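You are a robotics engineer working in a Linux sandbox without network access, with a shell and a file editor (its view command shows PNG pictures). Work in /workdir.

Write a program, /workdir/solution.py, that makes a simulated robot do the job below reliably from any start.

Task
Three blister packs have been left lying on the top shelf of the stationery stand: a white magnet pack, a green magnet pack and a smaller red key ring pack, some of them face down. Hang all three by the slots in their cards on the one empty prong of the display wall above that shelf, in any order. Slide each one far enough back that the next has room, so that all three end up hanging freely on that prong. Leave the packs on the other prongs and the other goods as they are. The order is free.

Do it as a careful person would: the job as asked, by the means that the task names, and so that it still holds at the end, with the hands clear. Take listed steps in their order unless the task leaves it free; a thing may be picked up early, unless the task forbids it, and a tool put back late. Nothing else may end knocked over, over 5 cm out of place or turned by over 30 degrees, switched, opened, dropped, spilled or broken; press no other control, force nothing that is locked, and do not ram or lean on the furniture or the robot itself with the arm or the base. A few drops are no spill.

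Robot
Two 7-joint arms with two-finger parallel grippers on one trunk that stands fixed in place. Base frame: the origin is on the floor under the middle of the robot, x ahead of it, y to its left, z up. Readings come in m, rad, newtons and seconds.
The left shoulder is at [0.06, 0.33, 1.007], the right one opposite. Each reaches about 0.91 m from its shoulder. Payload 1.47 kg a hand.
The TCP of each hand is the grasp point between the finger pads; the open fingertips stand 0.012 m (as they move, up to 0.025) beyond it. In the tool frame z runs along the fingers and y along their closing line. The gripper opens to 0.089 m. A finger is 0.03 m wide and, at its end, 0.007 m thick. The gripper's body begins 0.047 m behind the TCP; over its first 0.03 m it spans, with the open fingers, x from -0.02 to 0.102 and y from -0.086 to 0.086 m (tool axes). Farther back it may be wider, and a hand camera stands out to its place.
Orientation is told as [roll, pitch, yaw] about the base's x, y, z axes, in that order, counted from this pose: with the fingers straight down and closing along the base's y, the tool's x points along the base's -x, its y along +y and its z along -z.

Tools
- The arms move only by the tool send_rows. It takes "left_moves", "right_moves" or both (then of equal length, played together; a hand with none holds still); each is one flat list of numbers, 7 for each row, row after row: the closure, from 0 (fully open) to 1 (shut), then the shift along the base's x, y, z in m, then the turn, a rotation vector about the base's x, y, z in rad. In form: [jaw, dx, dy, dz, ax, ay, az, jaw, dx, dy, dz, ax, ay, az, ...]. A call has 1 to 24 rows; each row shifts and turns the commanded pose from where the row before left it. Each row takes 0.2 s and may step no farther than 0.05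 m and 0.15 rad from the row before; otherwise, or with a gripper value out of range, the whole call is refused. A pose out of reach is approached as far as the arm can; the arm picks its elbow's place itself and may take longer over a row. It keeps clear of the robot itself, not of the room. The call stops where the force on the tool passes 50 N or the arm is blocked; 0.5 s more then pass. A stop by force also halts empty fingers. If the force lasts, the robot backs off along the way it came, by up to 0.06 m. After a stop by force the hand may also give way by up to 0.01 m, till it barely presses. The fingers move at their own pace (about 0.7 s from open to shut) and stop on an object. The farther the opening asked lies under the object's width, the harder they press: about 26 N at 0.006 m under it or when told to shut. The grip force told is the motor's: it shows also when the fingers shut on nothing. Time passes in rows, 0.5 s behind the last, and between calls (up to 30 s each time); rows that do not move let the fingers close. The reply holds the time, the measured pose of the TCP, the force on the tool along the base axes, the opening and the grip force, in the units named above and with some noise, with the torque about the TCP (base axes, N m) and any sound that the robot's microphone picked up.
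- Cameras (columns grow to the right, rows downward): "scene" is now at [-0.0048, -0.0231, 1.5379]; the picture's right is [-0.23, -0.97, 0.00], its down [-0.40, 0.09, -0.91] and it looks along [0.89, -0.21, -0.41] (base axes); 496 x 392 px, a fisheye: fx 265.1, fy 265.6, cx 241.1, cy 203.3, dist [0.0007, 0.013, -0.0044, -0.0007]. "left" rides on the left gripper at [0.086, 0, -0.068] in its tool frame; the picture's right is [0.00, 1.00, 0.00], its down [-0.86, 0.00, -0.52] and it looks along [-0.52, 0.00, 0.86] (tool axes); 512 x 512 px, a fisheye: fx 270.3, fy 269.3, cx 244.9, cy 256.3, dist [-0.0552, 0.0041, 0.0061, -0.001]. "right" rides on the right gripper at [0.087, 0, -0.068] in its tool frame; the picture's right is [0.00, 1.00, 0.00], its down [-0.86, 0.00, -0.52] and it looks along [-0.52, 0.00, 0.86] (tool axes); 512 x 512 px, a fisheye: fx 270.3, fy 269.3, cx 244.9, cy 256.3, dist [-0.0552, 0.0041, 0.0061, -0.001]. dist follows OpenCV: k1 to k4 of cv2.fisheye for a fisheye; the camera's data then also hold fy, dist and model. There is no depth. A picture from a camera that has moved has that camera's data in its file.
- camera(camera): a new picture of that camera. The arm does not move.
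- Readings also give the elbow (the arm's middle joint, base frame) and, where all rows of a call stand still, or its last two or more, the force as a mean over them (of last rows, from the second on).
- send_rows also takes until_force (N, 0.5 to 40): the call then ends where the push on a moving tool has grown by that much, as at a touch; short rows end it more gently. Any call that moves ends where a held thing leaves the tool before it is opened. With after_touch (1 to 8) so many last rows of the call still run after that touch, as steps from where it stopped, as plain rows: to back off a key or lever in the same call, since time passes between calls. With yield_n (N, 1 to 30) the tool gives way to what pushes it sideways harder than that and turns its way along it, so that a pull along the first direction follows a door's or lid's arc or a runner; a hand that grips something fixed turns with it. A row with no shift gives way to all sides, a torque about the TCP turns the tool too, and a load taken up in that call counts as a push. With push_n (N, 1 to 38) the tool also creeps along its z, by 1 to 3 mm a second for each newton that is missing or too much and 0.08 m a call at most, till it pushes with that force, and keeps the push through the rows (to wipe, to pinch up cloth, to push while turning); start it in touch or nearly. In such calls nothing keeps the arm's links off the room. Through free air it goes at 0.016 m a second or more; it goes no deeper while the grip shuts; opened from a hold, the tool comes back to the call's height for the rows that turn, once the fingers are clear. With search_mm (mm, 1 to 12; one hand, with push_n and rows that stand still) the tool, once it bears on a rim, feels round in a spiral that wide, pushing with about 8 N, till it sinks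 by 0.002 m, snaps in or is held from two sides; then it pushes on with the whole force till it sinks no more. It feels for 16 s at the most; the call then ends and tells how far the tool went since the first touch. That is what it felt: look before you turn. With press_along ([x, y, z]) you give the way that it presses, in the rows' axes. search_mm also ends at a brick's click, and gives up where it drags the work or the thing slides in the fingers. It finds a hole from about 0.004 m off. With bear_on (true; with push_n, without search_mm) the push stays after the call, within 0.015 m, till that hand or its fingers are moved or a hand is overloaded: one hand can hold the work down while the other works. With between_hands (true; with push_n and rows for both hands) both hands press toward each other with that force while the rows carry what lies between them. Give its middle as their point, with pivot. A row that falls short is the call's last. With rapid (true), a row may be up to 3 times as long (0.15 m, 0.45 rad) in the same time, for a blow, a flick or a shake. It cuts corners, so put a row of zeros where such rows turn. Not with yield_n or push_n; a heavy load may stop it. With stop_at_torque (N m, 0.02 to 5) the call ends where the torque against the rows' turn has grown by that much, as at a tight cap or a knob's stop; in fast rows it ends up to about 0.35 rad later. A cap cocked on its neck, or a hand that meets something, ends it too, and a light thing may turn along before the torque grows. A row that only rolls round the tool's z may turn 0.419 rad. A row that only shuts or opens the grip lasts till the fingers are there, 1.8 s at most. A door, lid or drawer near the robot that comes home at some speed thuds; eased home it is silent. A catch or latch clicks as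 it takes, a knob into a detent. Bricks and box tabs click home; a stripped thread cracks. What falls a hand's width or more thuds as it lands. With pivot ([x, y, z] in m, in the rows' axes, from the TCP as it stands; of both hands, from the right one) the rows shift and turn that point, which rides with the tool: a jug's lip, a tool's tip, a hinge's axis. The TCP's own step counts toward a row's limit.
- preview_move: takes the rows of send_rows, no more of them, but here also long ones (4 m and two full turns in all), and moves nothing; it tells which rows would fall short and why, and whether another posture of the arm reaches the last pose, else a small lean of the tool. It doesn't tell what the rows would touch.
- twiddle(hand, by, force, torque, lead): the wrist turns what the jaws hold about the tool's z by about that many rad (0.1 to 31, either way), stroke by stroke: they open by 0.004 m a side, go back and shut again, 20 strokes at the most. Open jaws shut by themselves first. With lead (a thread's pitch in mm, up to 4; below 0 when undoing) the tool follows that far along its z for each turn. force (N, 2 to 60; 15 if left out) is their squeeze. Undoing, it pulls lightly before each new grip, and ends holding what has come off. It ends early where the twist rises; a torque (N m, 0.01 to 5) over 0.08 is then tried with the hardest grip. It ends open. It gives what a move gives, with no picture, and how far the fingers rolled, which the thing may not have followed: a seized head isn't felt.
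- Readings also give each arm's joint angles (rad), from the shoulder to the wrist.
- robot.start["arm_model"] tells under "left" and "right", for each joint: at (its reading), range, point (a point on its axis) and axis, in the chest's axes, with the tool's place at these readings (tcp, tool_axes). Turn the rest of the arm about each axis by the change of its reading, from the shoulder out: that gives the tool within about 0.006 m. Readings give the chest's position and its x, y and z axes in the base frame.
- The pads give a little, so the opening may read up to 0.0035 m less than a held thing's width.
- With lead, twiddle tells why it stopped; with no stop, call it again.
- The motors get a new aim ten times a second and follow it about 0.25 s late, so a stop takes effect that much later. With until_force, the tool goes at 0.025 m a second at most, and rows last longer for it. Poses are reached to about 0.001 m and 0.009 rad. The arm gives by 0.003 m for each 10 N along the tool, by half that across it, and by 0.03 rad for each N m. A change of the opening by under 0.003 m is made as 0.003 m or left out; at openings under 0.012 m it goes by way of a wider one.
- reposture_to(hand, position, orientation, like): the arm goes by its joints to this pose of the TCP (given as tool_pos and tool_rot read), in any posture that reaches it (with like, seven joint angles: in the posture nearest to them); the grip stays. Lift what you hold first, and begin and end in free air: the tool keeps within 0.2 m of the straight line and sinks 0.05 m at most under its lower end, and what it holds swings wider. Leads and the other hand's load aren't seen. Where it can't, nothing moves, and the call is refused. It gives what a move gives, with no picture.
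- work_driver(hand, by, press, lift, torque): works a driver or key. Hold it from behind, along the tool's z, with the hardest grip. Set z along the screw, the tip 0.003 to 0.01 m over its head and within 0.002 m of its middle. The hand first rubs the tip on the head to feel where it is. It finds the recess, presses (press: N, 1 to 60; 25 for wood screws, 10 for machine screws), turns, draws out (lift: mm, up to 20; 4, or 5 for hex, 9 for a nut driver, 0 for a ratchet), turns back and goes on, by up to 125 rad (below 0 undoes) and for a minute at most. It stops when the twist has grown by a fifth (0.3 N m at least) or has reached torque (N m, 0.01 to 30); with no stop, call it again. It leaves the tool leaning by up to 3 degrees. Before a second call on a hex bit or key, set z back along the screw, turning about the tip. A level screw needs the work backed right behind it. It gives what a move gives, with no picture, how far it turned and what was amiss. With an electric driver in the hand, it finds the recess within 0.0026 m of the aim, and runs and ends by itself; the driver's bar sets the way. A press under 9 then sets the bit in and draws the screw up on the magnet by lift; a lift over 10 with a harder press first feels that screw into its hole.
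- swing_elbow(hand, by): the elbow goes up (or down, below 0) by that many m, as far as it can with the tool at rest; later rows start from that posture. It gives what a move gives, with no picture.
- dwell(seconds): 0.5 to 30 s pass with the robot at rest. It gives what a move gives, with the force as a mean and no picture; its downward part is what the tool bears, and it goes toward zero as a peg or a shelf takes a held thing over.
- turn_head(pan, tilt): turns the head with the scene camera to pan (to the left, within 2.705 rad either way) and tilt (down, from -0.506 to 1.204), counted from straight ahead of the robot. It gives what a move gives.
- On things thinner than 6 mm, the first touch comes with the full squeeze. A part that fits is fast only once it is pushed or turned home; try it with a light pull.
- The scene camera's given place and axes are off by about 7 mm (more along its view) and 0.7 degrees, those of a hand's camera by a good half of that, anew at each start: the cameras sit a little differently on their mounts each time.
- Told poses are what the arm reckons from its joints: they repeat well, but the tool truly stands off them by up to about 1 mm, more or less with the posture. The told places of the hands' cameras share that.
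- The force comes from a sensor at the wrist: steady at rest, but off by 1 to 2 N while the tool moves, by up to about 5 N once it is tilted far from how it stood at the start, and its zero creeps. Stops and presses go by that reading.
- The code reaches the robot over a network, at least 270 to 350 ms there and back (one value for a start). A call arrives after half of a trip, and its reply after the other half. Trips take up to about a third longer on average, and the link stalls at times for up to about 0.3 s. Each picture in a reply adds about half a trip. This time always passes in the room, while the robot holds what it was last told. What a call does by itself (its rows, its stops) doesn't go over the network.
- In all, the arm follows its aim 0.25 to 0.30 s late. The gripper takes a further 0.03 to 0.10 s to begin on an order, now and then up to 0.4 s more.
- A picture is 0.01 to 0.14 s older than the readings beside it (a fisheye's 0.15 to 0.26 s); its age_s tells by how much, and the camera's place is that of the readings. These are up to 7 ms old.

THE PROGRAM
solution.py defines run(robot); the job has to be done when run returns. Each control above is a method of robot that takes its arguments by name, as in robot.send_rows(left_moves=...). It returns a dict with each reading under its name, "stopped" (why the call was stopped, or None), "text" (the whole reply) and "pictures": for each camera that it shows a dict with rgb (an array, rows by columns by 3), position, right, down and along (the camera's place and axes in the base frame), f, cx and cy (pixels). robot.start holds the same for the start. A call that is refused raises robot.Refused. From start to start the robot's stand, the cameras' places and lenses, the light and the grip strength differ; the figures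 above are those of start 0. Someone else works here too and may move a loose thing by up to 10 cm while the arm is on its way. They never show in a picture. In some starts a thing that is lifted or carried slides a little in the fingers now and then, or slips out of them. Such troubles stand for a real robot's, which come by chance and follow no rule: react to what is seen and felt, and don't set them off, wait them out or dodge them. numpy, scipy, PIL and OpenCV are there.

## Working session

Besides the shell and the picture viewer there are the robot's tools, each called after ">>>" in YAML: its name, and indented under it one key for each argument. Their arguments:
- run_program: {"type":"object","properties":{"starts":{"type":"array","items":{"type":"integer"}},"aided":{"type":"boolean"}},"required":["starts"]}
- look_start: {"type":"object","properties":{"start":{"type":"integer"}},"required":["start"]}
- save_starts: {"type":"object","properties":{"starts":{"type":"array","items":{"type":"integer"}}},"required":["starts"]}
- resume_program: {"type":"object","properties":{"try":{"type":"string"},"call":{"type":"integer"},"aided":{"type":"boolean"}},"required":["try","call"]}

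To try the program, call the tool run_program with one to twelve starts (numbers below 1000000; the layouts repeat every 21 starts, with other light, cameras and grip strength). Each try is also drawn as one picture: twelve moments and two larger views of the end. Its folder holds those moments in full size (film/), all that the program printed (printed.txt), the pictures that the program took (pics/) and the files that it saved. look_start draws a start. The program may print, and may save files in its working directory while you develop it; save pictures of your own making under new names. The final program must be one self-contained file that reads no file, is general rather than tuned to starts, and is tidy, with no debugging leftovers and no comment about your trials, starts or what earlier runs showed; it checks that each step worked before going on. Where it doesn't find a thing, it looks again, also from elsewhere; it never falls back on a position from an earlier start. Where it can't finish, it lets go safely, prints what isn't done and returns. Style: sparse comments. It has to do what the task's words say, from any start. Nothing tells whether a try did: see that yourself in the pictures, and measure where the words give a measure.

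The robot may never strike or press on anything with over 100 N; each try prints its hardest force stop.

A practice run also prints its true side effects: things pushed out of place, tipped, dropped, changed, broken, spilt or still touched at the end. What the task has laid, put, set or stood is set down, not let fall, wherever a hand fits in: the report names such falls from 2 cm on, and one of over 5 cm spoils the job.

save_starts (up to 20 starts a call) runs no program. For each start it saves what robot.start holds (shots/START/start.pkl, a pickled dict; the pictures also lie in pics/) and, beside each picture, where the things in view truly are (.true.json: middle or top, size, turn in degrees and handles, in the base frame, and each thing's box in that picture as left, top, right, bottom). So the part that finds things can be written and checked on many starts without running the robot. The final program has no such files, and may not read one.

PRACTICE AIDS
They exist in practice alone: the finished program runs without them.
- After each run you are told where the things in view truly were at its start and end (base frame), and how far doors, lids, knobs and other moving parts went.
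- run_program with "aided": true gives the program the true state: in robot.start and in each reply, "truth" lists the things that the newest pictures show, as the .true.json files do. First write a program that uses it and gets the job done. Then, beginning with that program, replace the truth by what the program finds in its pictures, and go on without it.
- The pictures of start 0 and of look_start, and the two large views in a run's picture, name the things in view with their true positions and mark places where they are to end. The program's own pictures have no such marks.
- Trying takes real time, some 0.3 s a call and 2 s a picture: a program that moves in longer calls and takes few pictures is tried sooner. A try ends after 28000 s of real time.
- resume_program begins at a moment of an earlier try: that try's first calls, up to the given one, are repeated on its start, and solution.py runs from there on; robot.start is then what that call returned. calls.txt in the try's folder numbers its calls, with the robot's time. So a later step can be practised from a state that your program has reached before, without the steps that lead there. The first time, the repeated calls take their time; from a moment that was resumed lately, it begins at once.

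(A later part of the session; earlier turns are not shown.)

```bash
cd /workdir; cat > summ.py <<'E'
import json,pickle,sys
for s in range(40):
    th={}
    for c in ('scene','left','right'):
        for t in json.load(open(f'shots/{s}/pics/000_{c}.true.json'))['things']:
            th[(t['name'],tuple(t.get('centre',t.get('top'))))]=t
    d=pickle.load(open(f'shots/{s}/start.pkl','rb'))
    print(s,d['head pan, tilt'],d['left_tool_pos'],d['right_tool_pos'])
    for k,t in th.items():
        if 'hook' in t['name'] or t.get('tilt')!=0: print('    ',{a:b for a,b in t.items() if a!='box'})
E
python3 summ.py
python3 -c "
from PIL import Image
for c in ('scene','left','right'):
  for k in range(2):
    W=Image.new('RGB',(512*4,512*3))
    for i in range(12):
        W.paste(Image.open(f'shots/{i+12*k}/pics/000_{c}.png'),(512*(i%4),512*(i//4)))
    W.save(f'/tmp/m_{c}{k}.png')
"
```

```text
0 [-0.234, 0.419] [0.3041, 0.1012, 1.3099] [0.2826, -0.151, 1.3098]
     {'name': 'magnet pack', 'centre': [0.56, 0.23, 0.785], 'size': [0.09, 0.011, 0.17], 'yaw': 180.0, 'tilt': 90, 'foot_top_z': [0.78, 0.791]}
     {'name': 'empty shop hook', 'top': [0.67, 0.0, 1.24], 'size': [0.008, 0.1], 'yaw': -90.0}
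     {'name': 'magnet pack', 'centre': [0.53, -0.108, 0.785], 'size': [0.09, 0.011, 0.17], 'yaw': 180.0, 'tilt': 90, 'foot_top_z': [0.78, 0.791]}
     {'name': 'key ring pack', 'centre': [0.53, -0.268, 0.785], 'size': [0.065, 0.011, 0.11], 'yaw': 180.0, 'tilt': 90, 'foot_top_z': [0.78, 0.791]}
1 [0.202, 0.953] [0.3004, 0.1105, 1.3096] [0.3031, -0.1045, 1.3101]
     {'name': 'magnet pack', 'centre': [0.56, 0.28, 0.785], 'size': [0.09, 0.011, 0.17], 'yaw': 180.0, 'tilt': 90, 'foot_top_z': [0.78, 0.791]}
     {'name': 'empty shop hook', 'top': [0.67, 0.05, 1.24], 'size': [0.008, 0.1], 'yaw': -90.0}
     {'name': 'magnet pack', 'centre': [0.53, -0.058, 0.785], 'size': [0.09, 0.011, 0.17], 'yaw': 180.0, 'tilt': 90, 'foot_top_z': [0.78, 0.791]}
     {'name': 'key ring pack', 'centre': [0.53, -0.218, 0.785], 'size': [0.065, 0.011, 0.11], 'yaw': 180.0, 'tilt': 90, 'foot_top_z': [0.78, 0.791]}
2 [0.387, 0.475] [0.3102, 0.0802, 1.3104] [0.2991, -0.1149, 1.3097]
     {'name': 'magnet pack', 'centre': [0.61, 0.23, 0.785], 'size': [0.09, 0.011, 0.17], 'yaw': 180.0, 'tilt': 90, 'foot_top_z': [0.78, 0.791]}
     {'name': 'empty shop hook', 'top': [0.72, 0.0, 1.24], 'size': [0.008, 0.1], 'yaw': -90.0}
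     {'name': 'magnet pack', 'centre': [0.58, -0.108, 0.785], 'size': [0.09, 0.011, 0.17], 'yaw': 180.0, 'tilt': 90, 'foot_top_z': [0.78, 0.791]}
     {'name': 'key ring pack', 'centre': [0.58, -0.268, 0.785], 'size': [0.065, 0.011, 0.11], 'yaw': 180.0, 'tilt': 90, 'foot_top_z': [0.78, 0.791]}
3 [-0.311, 0.942] [0.3041, 0.1021, 1.3097] [0.287, -0.1418, 1.3099]
     {'name': 'magnet pack', 'centre': [0.56, 0.231, 0.785], 'size': [0.09, 0.011, 0.17], 'yaw': -180.0, 'tilt': 90, 'foot_top_z': [0.78, 0.791]}
     {'name': 'empty shop hook', 'top': [0.67, 0.0, 1.24], 'size': [0.008, 0.1], 'yaw': -90.0}
     {'name': 'magnet pack', 'centre': [0.53, -0.108, 0.785], 'size': [0.09, 0.011, 0.17], 'yaw': -180.0, 'tilt': 90, 'foot_top_z': [0.78, 0.791]}
     {'name': 'key ring pack', 'centre': [0.53, -0.268, 0.785], 'size': [0.065, 0.011, 0.11], 'yaw': -180.0, 'tilt': 90, 'foot_top_z': [0.78, 0.791]}
4 [-0.354, 0.775] [0.2938, 0.1286, 1.3098] [0.3009, -0.1098, 1.3101]
     {'name': 'magnet pack', 'centre': [0.56, 0.28, 0.785], 'size': [0.09, 0.011, 0.17], 'yaw': 180.0, 'tilt': 90, 'foot_top_z': [0.78, 0.791]}
     {'name': 'empty shop hook', 'top': [0.67, 0.05, 1.24], 'size': [0.008, 0.1], 'yaw': -90.0}
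     {'name': 'magnet pack', 'centre': [0.53, -0.058, 0.785], 'size': [0.09, 0.011, 0.17], 'yaw': 180.0, 'tilt': 90, 'foot_top_z': [0.78, 0.791]}
     {'name': 'key ring pack', 'centre': [0.53, -0.218, 0.785], 'size': [0.065, 0.011, 0.11], 'yaw': 180.0, 'tilt': 90, 'foot_top_z': [0.78, 0.791]}
5 [-0.089, 0.346] [0.2906, 0.1348, 1.31] [0.2881, -0.1401, 1.31]
     {'name': 'magnet pack', 'centre': [0.61, 0.23, 0.785], 'size': [0.09, 0.011, 0.17], 'yaw': 180.0, 'tilt': 90, 'foot_top_z': [0.78, 0.791]}
     {'name': 'empty shop hook', 'top': [0.72, 0.0, 1.24], 'size': [0.008, 0.1], 'yaw': -90.0}
     {'name': 'magnet pack', 'centre': [0.58, -0.108, 0.785], 'size': [0.09, 0.011, 0.17], 'yaw': 180.0, 'tilt': 90, 'foot_top_z': [0.78, 0.791]}
     {'name': 'key ring pack', 'centre': [0.58, -0.268, 0.785], 'size': [0.065, 0.011, 0.11], 'yaw': 180.0, 'tilt': 90, 'foot_top_z': [0.78, 0.791]}
6 [0.34, 0.597] [0.3022, 0.1063, 1.3102] [0.3077, -0.0895, 1.3095]
     {'name': 'magnet pack', 'centre': [0.56, 0.28, 0.785], 'size': [0.09, 0.011, 0.17], 'yaw': 180.0, 'tilt': 90, 'foot_top_z': [0.78, 0.791]}
     {'name': 'empty shop hook', 'top': [0.67, 0.05, 1.24], 'size': [0.008, 0.1], 'yaw': -90.0}
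     {'name': 'magnet pack', 'centre': [0.53, -0.058, 0.785], 'size': [0.09, 0.011, 0.17], 'yaw': 180.0, 'tilt': 90, 'foot_top_z': [0.78, 0.791]}
     {'name': 'key ring pack', 'centre': [0.53, -0.218, 0.785], 'size': [0.065, 0.011, 0.11], 'yaw': 180.0, 'tilt': 90, 'foot_top_z': [0.78, 0.791]}
7 [-0.3, 0.452] [0.3027, 0.1048, 1.3316] [0.2961, -0.1222, 1.3099]
     {'name': 'magnet pack', 'centre': [0.61, 0.23, 0.785], 'size': [0.09, 0.011, 0.17], 'yaw': 180.0, 'tilt': 90, 'foot_top_z': [0.78, 0.791]}
     {'name': 'empty shop hook', 'top': [0.72, 0.0, 1.24], 'size': [0.008, 0.1], 'yaw': -90.0}
     {'name': 'magnet pack', 'centre': [0.58, -0.108, 0.785], 'size': [0.09, 0.011, 0.17], 'yaw': 180.0, 'tilt': 90, 'foot_top_z': [0.78, 0.791]}
     {'name': 'key ring pack', 'centre': [0.58, -0.268, 0.785], 'size': [0.065, 0.011, 0.11], 'yaw': 180.0, 'tilt': 90, 'foot_top_z': [0.78, 0.791]}
8 [-0.108, 0.429] [0.2875, 0.1422, 1.3094] [0.3033, -0.1028, 1.3098]
     {'name': 'magnet pack', 'centre': [0.56, 0.28, 0.785], 'size': [0.09, 0.011, 0.17], 'yaw': 180.0, 'tilt': 90, 'foot_top_z': [0.78, 0.791]}
     {'name': 'empty shop hook', 'top': [0.67, 0.05, 1.24], 'size': [0.008, 0.1], 'yaw': -90.0}
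     {'name': 'magnet pack', 'centre': [0.53, -0.058, 0.785], 'size': [0.09, 0.011, 0.17], 'yaw': 180.0, 'tilt': 90, 'foot_top_z': [0.78, 0.791]}
     {'name': 'key ring pack', 'centre': [0.53, -0.218, 0.785], 'size': [0.065, 0.011, 0.11], 'yaw': 180.0, 'tilt': 90, 'foot_top_z': [0.78, 0.791]}
9 [0.258, 0.384] [0.294, 0.1286, 1.3097] [0.2809, -0.154, 1.3094]
     {'name': 'magnet pack', 'centre': [0.61, 0.23, 0.785], 'size': [0.09, 0.011, 0.17], 'yaw': 180.0, 'tilt': 90, 'foot_top_z': [0.78, 0.791]}
     {'name': 'empty shop hook', 'top': [0.72, 0.0, 1.24], 'size': [0.008, 0.1], 'yaw': -90.0}
     {'name': 'magnet pack', 'centre': [0.58, -0.108, 0.785], 'size': [0.09, 0.011, 0.17], 'yaw': 180.0, 'tilt': 90, 'foot_top_z': [0.78, 0.791]}
     {'name': 'key ring pack', 'centre': [0.58, -0.268, 0.785], 'size': [0.065, 0.011, 0.11], 'yaw': 180.0, 'tilt': 90, 'foot_top_z': [0.78, 0.791]}
10 [0.312, 0.417] [0.2924, 0.1304, 1.31] [0.2926, -0.1307, 1.3099]
     {'name': 'magnet pack', 'centre': [0.56, 0.28, 0.785], 'size': [0.09, 0.011, 0.17], 'yaw': 180.0, 'tilt': 90, 'foot_top_z': [0.78, 0.791]}
     {'name': 'empty shop hook', 'top': [0.67, 0.05, 1.24], 'size': [0.008, 0.1], 'yaw': -90.0}
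     {'name': 'magnet pack', 'centre': [0.53, -0.058, 0.785], 'size': [0.09, 0.011, 0.17], 'yaw': 180.0, 'tilt': 90, 'foot_top_z': [0.78, 0.791]}
     {'name': 'key ring pack', 'centre': [0.53, -0.218, 0.785], 'size': [0.065, 0.011, 0.11], 'yaw': 180.0, 'tilt': 90, 'foot_top_z': [0.78, 0.791]}
11 [-0.058, 0.923] [0.3076, 0.0886, 1.3099] [0.2978, -0.1172, 1.31]
     {'name': 'magnet pack', 'centre': [0.61, 0.23, 0.785], 'size': [0.09, 0.011, 0.17], 'yaw': 180.0, 'tilt': 90, 'foot_top_z': [0.78, 0.791]}
     {'name': 'empty shop hook', 'top': [0.72, 0.0, 1.24], 'size': [0.008, 0.1], 'yaw': -90.0}
     {'name': 'magnet pack', 'centre': [0.58, -0.108, 0.785], 'size': [0.09, 0.011, 0.17], 'yaw': 180.0, 'tilt': 90, 'foot_top_z': [0.78, 0.791]}
     {'name': 'key ring pack', 'centre': [0.58, -0.268, 0.785], 'size': [0.065, 0.011, 0.11], 'yaw': 180.0, 'tilt': 90, 'foot_top_z': [0.78, 0.791]}
12 [-0.14, 0.52] [0.2865, 0.1441, 1.3096] [0.3007, -0.1102, 1.3103]
     {'name': 'magnet pack', 'centre': [0.56, 0.28, 0.785], 'size': [0.09, 0.011, 0.17], 'yaw': 180.0, 'tilt': 90, 'foot_top_z': [0.78, 0.791]}
     {'name': 'empty shop hook', 'top': [0.67, 0.05, 1.24], 'size': [0.008, 0.1], 'yaw': -90.0}
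     {'name': 'magnet pack', 'centre': [0.53, -0.058, 0.785], 'size': [0.09, 0.011, 0.17], 'yaw': 180.0, 'tilt': 90, 'foot_top_z': [0.78, 0.791]}
     {'name': 'key ring pack', 'centre': [0.53, -0.218, 0.785], 'size': [0.065, 0.011, 0.11], 'yaw': 180.0, 'tilt': 90, 'foot_top_z': [0.78, 0.791]}
13 [0.209, 0.67] [0.3093, 0.084, 1.3097] [0.2876, -0.1405, 1.3105]
     {'name': 'magnet pack', 'centre': [0.61, 0.23, 0.785], 'size': [0.09, 0.011, 0.17], 'yaw': 180.0, 'tilt': 90, 'foot_top_z': [0.78, 0.791]}
     {'name': 'empty shop hook', 'top': [0.72, 0.0, 1.24], 'size': [0.008, 0.1], 'yaw': -90.0}
     {'name': 'magnet pack', 'centre': [0.58, -0.108, 0.785], 'size': [0.09, 0.011, 0.17], 'yaw': 180.0, 'tilt': 90, 'foot_top_z': [0.78, 0.791]}
     {'name': 'key ring pack', 'centre': [0.58, -0.268, 0.785], 'size': [0.065, 0.011, 0.11], 'yaw': 180.0, 'tilt': 90, 'foot_top_z': [0.78, 0.791]}
14 [-0.274, 0.628] [0.308, 0.0877, 1.3102] [0.2998, -0.1129, 1.3099]
     {'name': 'magnet pack', 'centre': [0.61, 0.23, 0.785], 'size': [0.09, 0.011, 0.17], 'yaw': 180.0, 'tilt': 90, 'foot_top_z': [0.78, 0.791]}
     {'name': 'empty shop hook', 'top': [0.72, 0.0, 1.24], 'size': [0.008, 0.1], 'yaw': -90.0}
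     {'name': 'magnet pack', 'centre': [0.58, -0.108, 0.785], 'size': [0.09, 0.011, 0.17], 'yaw': 180.0, 'tilt': 90, 'foot_top_z': [0.78, 0.791]}
     {'name': 'key ring pack', 'centre': [0.58, -0.268, 0.785], 'size': [0.065, 0.011, 0.11], 'yaw': 180.0, 'tilt': 90, 'foot_top_z': [0.78, 0.791]}
15 [0.04, 0.339] [0.2928, 0.1291, 1.3102] [0.2913, -0.1321, 1.3099]
     {'name': 'magnet pack', 'centre': [0.61, 0.23, 0.785], 'size': [0.09, 0.011, 0.17], 'yaw': 180.0, 'tilt': 90, 'foot_top_z': [0.78, 0.791]}
     {'name': 'empty shop hook', 'top': [0.72, 0.0, 1.24], 'size': [0.008, 0.1], 'yaw': -90.0}
     {'name': 'magnet pack', 'centre': [0.58, -0.108, 0.785], 'size': [0.09, 0.011, 0.17], 'yaw': 180.0, 'tilt': 90, 'foot_top_z': [0.78, 0.791]}
     {'name': 'key ring pack', 'centre': [0.58, -0.268, 0.785], 'size': [0.065, 0.011, 0.11], 'yaw': 180.0, 'tilt': 90, 'foot_top_z': [0.78, 0.791]}
16 [-0.314, 0.972] [0.2913, 0.1334, 1.31] [0.2739, -0.1661, 1.3387]
     {'name': 'magnet pack', 'centre': [0.61, 0.23, 0.785], 'size': [0.09, 0.011, 0.17], 'yaw': 180.0, 'tilt': 90, 'foot_top_z': [0.78, 0.791]}
     {'name': 'empty shop hook', 'top': [0.72, 0.0, 1.24], 'size': [0.008, 0.1], 'yaw': -90.0}
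     {'name': 'magnet pack', 'centre': [0.58, -0.108, 0.785], 'size': [0.09, 0.011, 0.17], 'yaw': 180.0, 'tilt': 90, 'foot_top_z': [0.78, 0.791]}
     {'name': 'key ring pack', 'centre': [0.58, -0.268, 0.785], 'size': [0.065, 0.011, 0.11], 'yaw': 180.0, 'tilt': 90, 'foot_top_z': [0.78, 0.791]}
17 [0.438, 0.953] [0.2935, 0.1288, 1.31] [0.2968, -0.1218, 1.3099]
     {'name': 'magnet pack', 'centre': [0.61, 0.23, 0.785], 'size': [0.09, 0.011, 0.17], 'yaw': 180.0, 'tilt': 90, 'foot_top_z': [0.78, 0.791]}
     {'name': 'empty shop hook', 'top': [0.72, 0.0, 1.24], 'size': [0.008, 0.1], 'yaw': -90.0}
     {'name': 'magnet pack', 'centre': [0.58, -0.108, 0.785], 'size': [0.09, 0.011, 0.17], 'yaw': 180.0, 'tilt': 90, 'foot_top_z': [0.78, 0.791]}
     {'name': 'key ring pack', 'centre': [0.58, -0.268, 0.785], 'size': [0.065, 0.011, 0.11], 'yaw': 180.0, 'tilt': 90, 'foot_top_z': [0.78, 0.791]}
18 [-0.127, 0.438] [0.3026, 0.1056, 1.3095] [0.2954, -0.1239, 1.3101]
     {'name': 'magnet pack', 'centre': [0.61, 0.23, 0.785], 'size': [0.09, 0.011, 0.17], 'yaw': 180.0, 'tilt': 90, 'foot_top_z': [0.78, 0.791]}
     {'name': 'empty shop hook', 'top': [0.72, 0.0, 1.24], 'size': [0.008, 0.1], 'yaw': -90.0}
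     {'name': 'magnet pack', 'centre': [0.58, -0.108, 0.785], 'size': [0.09, 0.011, 0.17], 'yaw': 180.0, 'tilt': 90, 'foot_top_z': [0.78, 0.791]}
     {'name': 'key ring pack', 'centre': [0.58, -0.268, 0.785], 'size': [0.065, 0.011, 0.11], 'yaw': 180.0, 'tilt': 90, 'foot_top_z': [0.78, 0.791]}
19 [0.312, 0.674] [0.2979, 0.1169, 1.31] [0.2854, -0.1454, 1.31]
     {'name': 'magnet pack', 'centre': [0.61, 0.231, 0.785], 'size': [0.09, 0.011, 0.17], 'yaw': -180.0, 'tilt': 90, 'foot_top_z': [0.78, 0.791]}
     {'name': 'empty shop hook', 'top': [0.72, 0.0, 1.24], 'size': [0.008, 0.1], 'yaw': -90.0}
     {'name': 'magnet pack', 'centre': [0.58, -0.108, 0.785], 'size': [0.09, 0.011, 0.17], 'yaw': -180.0, 'tilt': 90, 'foot_top_z': [0.78, 0.791]}
     {'name': 'key ring pack', 'centre': [0.58, -0.268, 0.785], 'size': [0.065, 0.011, 0.11], 'yaw': -180.0, 'tilt': 90, 'foot_top_z': [0.78, 0.791]}
20 [-0.393, 0.855] [0.294, 0.1278, 1.3098] [0.2867, -0.1431, 1.3102]
     {'name': 'magnet pack', 'centre': [0.61, 0.23, 0.785], 'size': [0.09, 0.011, 0.17], 'yaw': 180.0, 'tilt': 90, 'foot_top_z': [0.78, 0.791]}
     {'name': 'empty shop hook', 'top': [0.72, 0.0, 1.24], 'size': [0.008, 0.1], 'yaw': -90.0}
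     {'name': 'magnet pack', 'centre': [0.58, -0.108, 0.785], 'size': [0.09, 0.011, 0.17], 'yaw': 180.0, 'tilt': 90, 'foot_top_z': [0.78, 0.791]}
     {'name': 'key ring pack', 'centre': [0.58, -0.268, 0.785], 'size': [0.065, 0.011, 0.11], 'yaw': 180.0, 'tilt': 90, 'foot_top_z': [0.78, 0.791]}
21 [-0.239, 0.368] [0.3103, 0.0802, 1.3097] [0.283, -0.15, 1.3098]
     {'name': 'magnet pack', 'centre': [0.56, 0.23, 0.785], 'size': [0.09, 0.011, 0.17], 'yaw': 180.0, 'tilt': 90, 'foot_top_z': [0.78, 0.791]}
     {'name': 'empty shop hook', 'top': [0.67, 0.0, 1.24], 'size': [0.008, 0.1], 'yaw': -90.0}
     {'name': 'magnet pack', 'centre': [0.53, -0.108, 0.785], 'size': [0.09, 0.011, 0.17], 'yaw': 180.0, 'tilt': 90, 'foot_top_z': [0.78, 0.791]}
     {'name': 'key ring pack', 'centre': [0.53, -0.268, 0.785], 'size': [0.065, 0.011, 0.11], 'yaw': 180.0, 'tilt': 90, 'foot_top_z': [0.78, 0.791]}
22 [0.113, 0.785] [0.2887, 0.1389, 1.3101] [0.3045, -0.0994, 1.3099]
     {'name': 'magnet pack', 'centre': [0.56, 0.28, 0.785], 'size': [0.09, 0.011, 0.17], 'yaw': 180.0, 'tilt': 90, 'foot_top_z': [0.78, 0.791]}
     {'name': 'empty shop hook', 'top': [0.67, 0.05, 1.24], 'size': [0.008, 0.1], 'yaw': -90.0}
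     {'name': 'magnet pack', 'centre': [0.53, -0.058, 0.785], 'size': [0.09, 0.011, 0.17], 'yaw': 180.0, 'tilt': 90, 'foot_top_z': [0.78, 0.791]}
     {'name': 'key ring pack', 'centre': [0.53, -0.218, 0.785], 'size': [0.065, 0.011, 0.11], 'yaw': 180.0, 'tilt': 90, 'foot_top_z': [0.78, 0.791]}
23 [0.061, 0.351] [0.304, 0.1019, 1.31] [0.2802, -0.1551, 1.31]
     {'name': 'magnet pack', 'centre': [0.61, 0.23, 0.785], 'size': [0.09, 0.011, 0.17], 'yaw': 180.0, 'tilt': 90, 'foot_top_z': [0.78, 0.791]}
     {'name': 'empty shop hook', 'top': [0.72, 0.0, 1.24], 'size': [0.008, 0.1], 'yaw': -90.0}
     {'name': 'magnet pack', 'centre': [0.58, -0.108, 0.785], 'size': [0.09, 0.011, 0.17], 'yaw': 180.0, 'tilt': 90, 'foot_top_z': [0.78, 0.791]}
     {'name': 'key ring pack', 'centre': [0.58, -0.268, 0.785], 'size': [0.065, 0.011, 0.11], 'yaw': 180.0, 'tilt': 90, 'foot_top_z': [0.78, 0.791]}
24 [0.232, 0.799] [0.2996, 0.1149, 1.3102] [0.2796, -0.1562, 1.3101]
     {'name': 'magnet pack', 'centre': [0.56, 0.23, 0.785], 'size': [0.09, 0.011, 0.17], 'yaw': 180.0, 'tilt': 90, 'foot_top_z': [0.78, 0.791]}
     {'name': 'empty shop hook', 'top': [0.67, 0.0, 1.24], 'size': [0.008, 0.1], 'yaw': -90.0}
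     {'name': 'magnet pack', 'centre': [0.53, -0.108, 0.785], 'size': [0.09, 0.011, 0.17], 'yaw': 180.0, 'tilt': 90, 'foot_top_z': [0.78, 0.791]}
     {'name': 'key ring pack', 'centre': [0.53, -0.268, 0.785], 'size': [0.065, 0.011, 0.11], 'yaw': 180.0, 'tilt': 90, 'foot_top_z': [0.78, 0.791]}
25 [0.068, 0.763] [0.3009, 0.1102, 1.3099] [0.2872, -0.1428, 1.3101]
     {'name': 'magnet pack', 'centre': [0.56, 0.281, 0.785], 'size': [0.09, 0.011, 0.17], 'yaw': -180.0, 'tilt': 90, 'foot_top_z': [0.78, 0.791]}
     {'name': 'magnet pack', 'centre': [0.53, -0.058, 0.785], 'size': [0.09, 0.011, 0.17], 'yaw': -180.0, 'tilt': 90, 'foot_top_z': [0.78, 0.791]}
     {'name': 'key ring pack', 'centre': [0.53, -0.218, 0.785], 'size': [0.065, 0.011, 0.11], 'yaw': -180.0, 'tilt': 90, 'foot_top_z': [0.78, 0.791]}
26 [0.019, 0.826] [0.2904, 0.1349, 1.3103] [0.287, -0.1423, 1.3096]
     {'name': 'magnet pack', 'centre': [0.61, 0.23, 0.785], 'size': [0.09, 0.011, 0.17], 'yaw': 180.0, 'tilt': 90, 'foot_top_z': [0.78, 0.791]}
     {'name': 'empty shop hook', 'top': [0.72, 0.0, 1.24], 'size': [0.008, 0.1], 'yaw': -90.0}
     {'name': 'magnet pack', 'centre': [0.58, -0.108, 0.785], 'size': [0.09, 0.011, 0.17], 'yaw': 180.0, 'tilt': 90, 'foot_top_z': [0.78, 0.791]}
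     {'name': 'key ring pack', 'centre': [0.58, -0.268, 0.785], 'size': [0.065, 0.011, 0.11], 'yaw': 180.0, 'tilt': 90, 'foot_top_z': [0.78, 0.791]}
27 [-0.269, 0.995] [0.2917, 0.1329, 1.3102] [0.3041, -0.0999, 1.31]
     {'name': 'magnet pack', 'centre': [0.56, 0.28, 0.785], 'size': [0.09, 0.011, 0.17], 'yaw': 180.0, 'tilt': 90, 'foot_top_z': [0.78, 0.791]}
     {'name': 'empty shop hook', 'top': [0.67, 0.05, 1.24], 'size': [0.008, 0.1], 'yaw': -90.0}
     {'name': 'magnet pack', 'centre': [0.53, -0.058, 0.785], 'size': [0.09, 0.011, 0.17], 'yaw': 180.0, 'tilt': 90, 'foot_top_z': [0.78, 0.791]}
     {'name': 'key ring pack', 'centre': [0.53, -0.218, 0.785], 'size': [0.065, 0.011, 0.11], 'yaw': 180.0, 'tilt': 90, 'foot_top_z': [0.78, 0.791]}
28 [-0.096, 0.41] [0.2954, 0.1239, 1.3101] [0.2831, -0.1498, 1.3103]
     {'name': 'magnet pack', 'centre': [0.61, 0.23, 0.785], 'size': [0.09, 0.011, 0.17], 'yaw': 180.0, 'tilt': 90, 'foot_top_z': [0.78, 0.791]}
     {'name': 'empty shop hook', 'top': [0.72, 0.0, 1.24], 'size': [0.008, 0.1], 'yaw': -90.0}
     {'name': 'magnet pack', 'centre': [0.58, -0.108, 0.785], 'size': [0.09, 0.011, 0.17], 'yaw': 180.0, 'tilt': 90, 'foot_top_z': [0.78, 0.791]}
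     {'name': 'key ring pack', 'centre': [0.58, -0.268, 0.785], 'size': [0.065, 0.011, 0.11], 'yaw': 180.0, 'tilt': 90, 'foot_top_z': [0.78, 0.791]}
29 [-0.113, 0.838] [0.2858, 0.1444, 1.3321] [0.2955, -0.1241, 1.3108]
     {'name': 'magnet pack', 'centre': [0.56, 0.28, 0.785], 'size': [0.09, 0.011, 0.17], 'yaw': 180.0, 'tilt': 90, 'foot_top_z': [0.78, 0.791]}
     {'name': 'empty shop hook', 'top': [0.67, 0.05, 1.24], 'size': [0.008, 0.1], 'yaw': -90.0}
     {'name': 'magnet pack', 'centre': [0.53, -0.058, 0.785], 'size': [0.09, 0.011, 0.17], 'yaw': 180.0, 'tilt': 90, 'foot_top_z': [0.78, 0.791]}
     {'name': 'key ring pack', 'centre': [0.53, -0.218, 0.785], 'size': [0.065, 0.011, 0.11], 'yaw': 180.0, 'tilt': 90, 'foot_top_z': [0.78, 0.791]}
30 [-0.201, 0.829] [0.3068, 0.0928, 1.3103] [0.2942, -0.1266, 1.3098]
     {'name': 'magnet pack', 'centre': [0.61, 0.23, 0.785], 'size': [0.09, 0.011, 0.17], 'yaw': 180.0, 'tilt': 90, 'foot_top_z': [0.78, 0.791]}
     {'name': 'empty shop hook', 'top': [0.72, 0.0, 1.24], 'size': [0.008, 0.1], 'yaw': -90.0}
     {'name': 'magnet pack', 'centre': [0.58, -0.108, 0.785], 'size': [0.09, 0.011, 0.17], 'yaw': 180.0, 'tilt': 90, 'foot_top_z': [0.78, 0.791]}
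     {'name': 'key ring pack', 'centre': [0.58, -0.268, 0.785], 'size': [0.065, 0.011, 0.11], 'yaw': 180.0, 'tilt': 90, 'foot_top_z': [0.78, 0.791]}
31 [0.3, 0.829] [0.2971, 0.1191, 1.3107] [0.3057, -0.0959, 1.3102]
     {'name': 'magnet pack', 'centre': [0.56, 0.28, 0.785], 'size': [0.09, 0.011, 0.17], 'yaw': 180.0, 'tilt': 90, 'foot_top_z': [0.78, 0.791]}
     {'name': 'magnet pack', 'centre': [0.53, -0.058, 0.785], 'size': [0.09, 0.011, 0.17], 'yaw': 180.0, 'tilt': 90, 'foot_top_z': [0.78, 0.791]}
     {'name': 'key ring pack', 'centre': [0.53, -0.218, 0.785], 'size': [0.065, 0.011, 0.11], 'yaw': 180.0, 'tilt': 90, 'foot_top_z': [0.78, 0.791]}
32 [-0.155, 0.895] [0.2985, 0.1157, 1.3103] [0.3006, -0.1124, 1.3098]
     {'name': 'magnet pack', 'centre': [0.61, 0.23, 0.785], 'size': [0.09, 0.011, 0.17], 'yaw': 180.0, 'tilt': 90, 'foot_top_z': [0.78, 0.791]}
     {'name': 'empty shop hook', 'top': [0.72, 0.0, 1.24], 'size': [0.008, 0.1], 'yaw': -90.0}
     {'name': 'magnet pack', 'centre': [0.58, -0.108, 0.785], 'size': [0.09, 0.011, 0.17], 'yaw': 180.0, 'tilt': 90, 'foot_top_z': [0.78, 0.791]}
     {'name': 'key ring pack', 'centre': [0.58, -0.268, 0.785], 'size': [0.065, 0.011, 0.11], 'yaw': 180.0, 'tilt': 90, 'foot_top_z': [0.78, 0.791]}
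33 [0.024, 0.637] [0.2999, 0.1142, 1.3344] [0.2982, -0.1168, 1.3348]
     {'name': 'magnet pack', 'centre': [0.56, 0.28, 0.785], 'size': [0.09, 0.011, 0.17], 'yaw': 180.0, 'tilt': 90, 'foot_top_z': [0.78, 0.791]}
     {'name': 'empty shop hook', 'top': [0.67, 0.05, 1.24], 'size': [0.008, 0.1], 'yaw': -90.0}
     {'name': 'magnet pack', 'centre': [0.53, -0.058, 0.785], 'size': [0.09, 0.011, 0.17], 'yaw': 180.0, 'tilt': 90, 'foot_top_z': [0.78, 0.791]}
     {'name': 'key ring pack', 'centre': [0.53, -0.218, 0.785], 'size': [0.065, 0.011, 0.11], 'yaw': 180.0, 'tilt': 90, 'foot_top_z': [0.78, 0.791]}
34 [0.14, 0.895] [0.3039, 0.1006, 1.3102] [0.2917, -0.1333, 1.31]
     {'name': 'magnet pack', 'centre': [0.61, 0.23, 0.785], 'size': [0.09, 0.011, 0.17], 'yaw': 180.0, 'tilt': 90, 'foot_top_z': [0.78, 0.791]}
     {'name': 'empty shop hook', 'top': [0.72, 0.0, 1.24], 'size': [0.008, 0.1], 'yaw': -90.0}
     {'name': 'magnet pack', 'centre': [0.58, -0.108, 0.785], 'size': [0.09, 0.011, 0.17], 'yaw': 180.0, 'tilt': 90, 'foot_top_z': [0.78, 0.791]}
     {'name': 'key ring pack', 'centre': [0.58, -0.268, 0.785], 'size': [0.065, 0.011, 0.11], 'yaw': 180.0, 'tilt': 90, 'foot_top_z': [0.78, 0.791]}
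35 [-0.278, 0.522] [0.2988, 0.1149, 1.3106] [0.2904, -0.1349, 1.3098]
     {'name': 'magnet pack', 'centre': [0.61, 0.23, 0.785], 'size': [0.09, 0.011, 0.17], 'yaw': 180.0, 'tilt': 90, 'foot_top_z': [0.78, 0.791]}
     {'name': 'empty shop hook', 'top': [0.72, 0.0, 1.24], 'size': [0.008, 0.1], 'yaw': -90.0}
     {'name': 'magnet pack', 'centre': [0.58, -0.108, 0.785], 'size': [0.09, 0.011, 0.17], 'yaw': 180.0, 'tilt': 90, 'foot_top_z': [0.78, 0.791]}
     {'name': 'key ring pack', 'centre': [0.58, -0.268, 0.785], 'size': [0.065, 0.011, 0.11], 'yaw': 180.0, 'tilt': 90, 'foot_top_z': [0.78, 0.791]}
36 [0.318, 0.368] [0.2926, 0.1298, 1.3096] [0.2935, -0.1268, 1.3099]
     {'name': 'magnet pack', 'centre': [0.61, 0.23, 0.785], 'size': [0.09, 0.011, 0.17], 'yaw': 180.0, 'tilt': 90, 'foot_top_z': [0.78, 0.791]}
     {'name': 'empty shop hook', 'top': [0.72, 0.0, 1.24], 'size': [0.008, 0.1], 'yaw': -90.0}
     {'name': 'magnet pack', 'centre': [0.58, -0.108, 0.785], 'size': [0.09, 0.011, 0.17], 'yaw': 180.0, 'tilt': 90, 'foot_top_z': [0.78, 0.791]}
     {'name': 'key ring pack', 'centre': [0.58, -0.268, 0.785], 'size': [0.065, 0.011, 0.11], 'yaw': 180.0, 'tilt': 90, 'foot_top_z': [0.78, 0.791]}
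37 [-0.316, 0.92] [0.3049, 0.0969, 1.3101] [0.2748, -0.1656, 1.31]
     {'name': 'magnet pack', 'centre': [0.61, 0.23, 0.785], 'size': [0.09, 0.011, 0.17], 'yaw': 180.0, 'tilt': 90, 'foot_top_z': [0.78, 0.791]}
     {'name': 'empty shop hook', 'top': [0.72, 0.0, 1.24], 'size': [0.008, 0.1], 'yaw': -90.0}
     {'name': 'magnet pack', 'centre': [0.58, -0.108, 0.785], 'size': [0.09, 0.011, 0.17], 'yaw': 180.0, 'tilt': 90, 'foot_top_z': [0.78, 0.791]}
     {'name': 'key ring pack', 'centre': [0.58, -0.268, 0.785], 'size': [0.065, 0.011, 0.11], 'yaw': 180.0, 'tilt': 90, 'foot_top_z': [0.78, 0.791]}
38 [-0.237, 0.822] [0.2911, 0.1346, 1.3099] [0.2946, -0.1244, 1.31]
     {'name': 'magnet pack', 'centre': [0.61, 0.23, 0.785], 'size': [0.09, 0.011, 0.17], 'yaw': 180.0, 'tilt': 90, 'foot_top_z': [0.78, 0.791]}
     {'name': 'empty shop hook', 'top': [0.72, 0.0, 1.24], 'size': [0.008, 0.1], 'yaw': -90.0}
     {'name': 'magnet pack', 'centre': [0.58, -0.108, 0.785], 'size': [0.09, 0.011, 0.17], 'yaw': 180.0, 'tilt': 90, 'foot_top_z': [0.78, 0.791]}
     {'name': 'key ring pack', 'centre': [0.58, -0.268, 0.785], 'size': [0.065, 0.011, 0.11], 'yaw': 180.0, 'tilt': 90, 'foot_top_z': [0.78, 0.791]}
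39 [0.054, 0.639] [0.2977, 0.1185, 1.3097] [0.2909, -0.1348, 1.3103]
     {'name': 'magnet pack', 'centre': [0.61, 0.23, 0.785], 'size': [0.09, 0.011, 0.17], 'yaw': 180.0, 'tilt': 90, 'foot_top_z': [0.78, 0.791]}
     {'name': 'empty shop hook', 'top': [0.72, 0.0, 1.24], 'size': [0.008, 0.1], 'yaw': -90.0}
     {'name': 'magnet pack', 'centre': [0.58, -0.108, 0.785], 'size': [0.09, 0.011, 0.17], 'yaw': 180.0, 'tilt': 90, 'foot_top_z': [0.78, 0.791]}
     {'name': 'key ring pack', 'centre': [0.58, -0.268, 0.785], 'size': [0.065, 0.011, 0.11], 'yaw': 180.0, 'tilt': 90, 'foot_top_z': [0.78, 0.791]}
```

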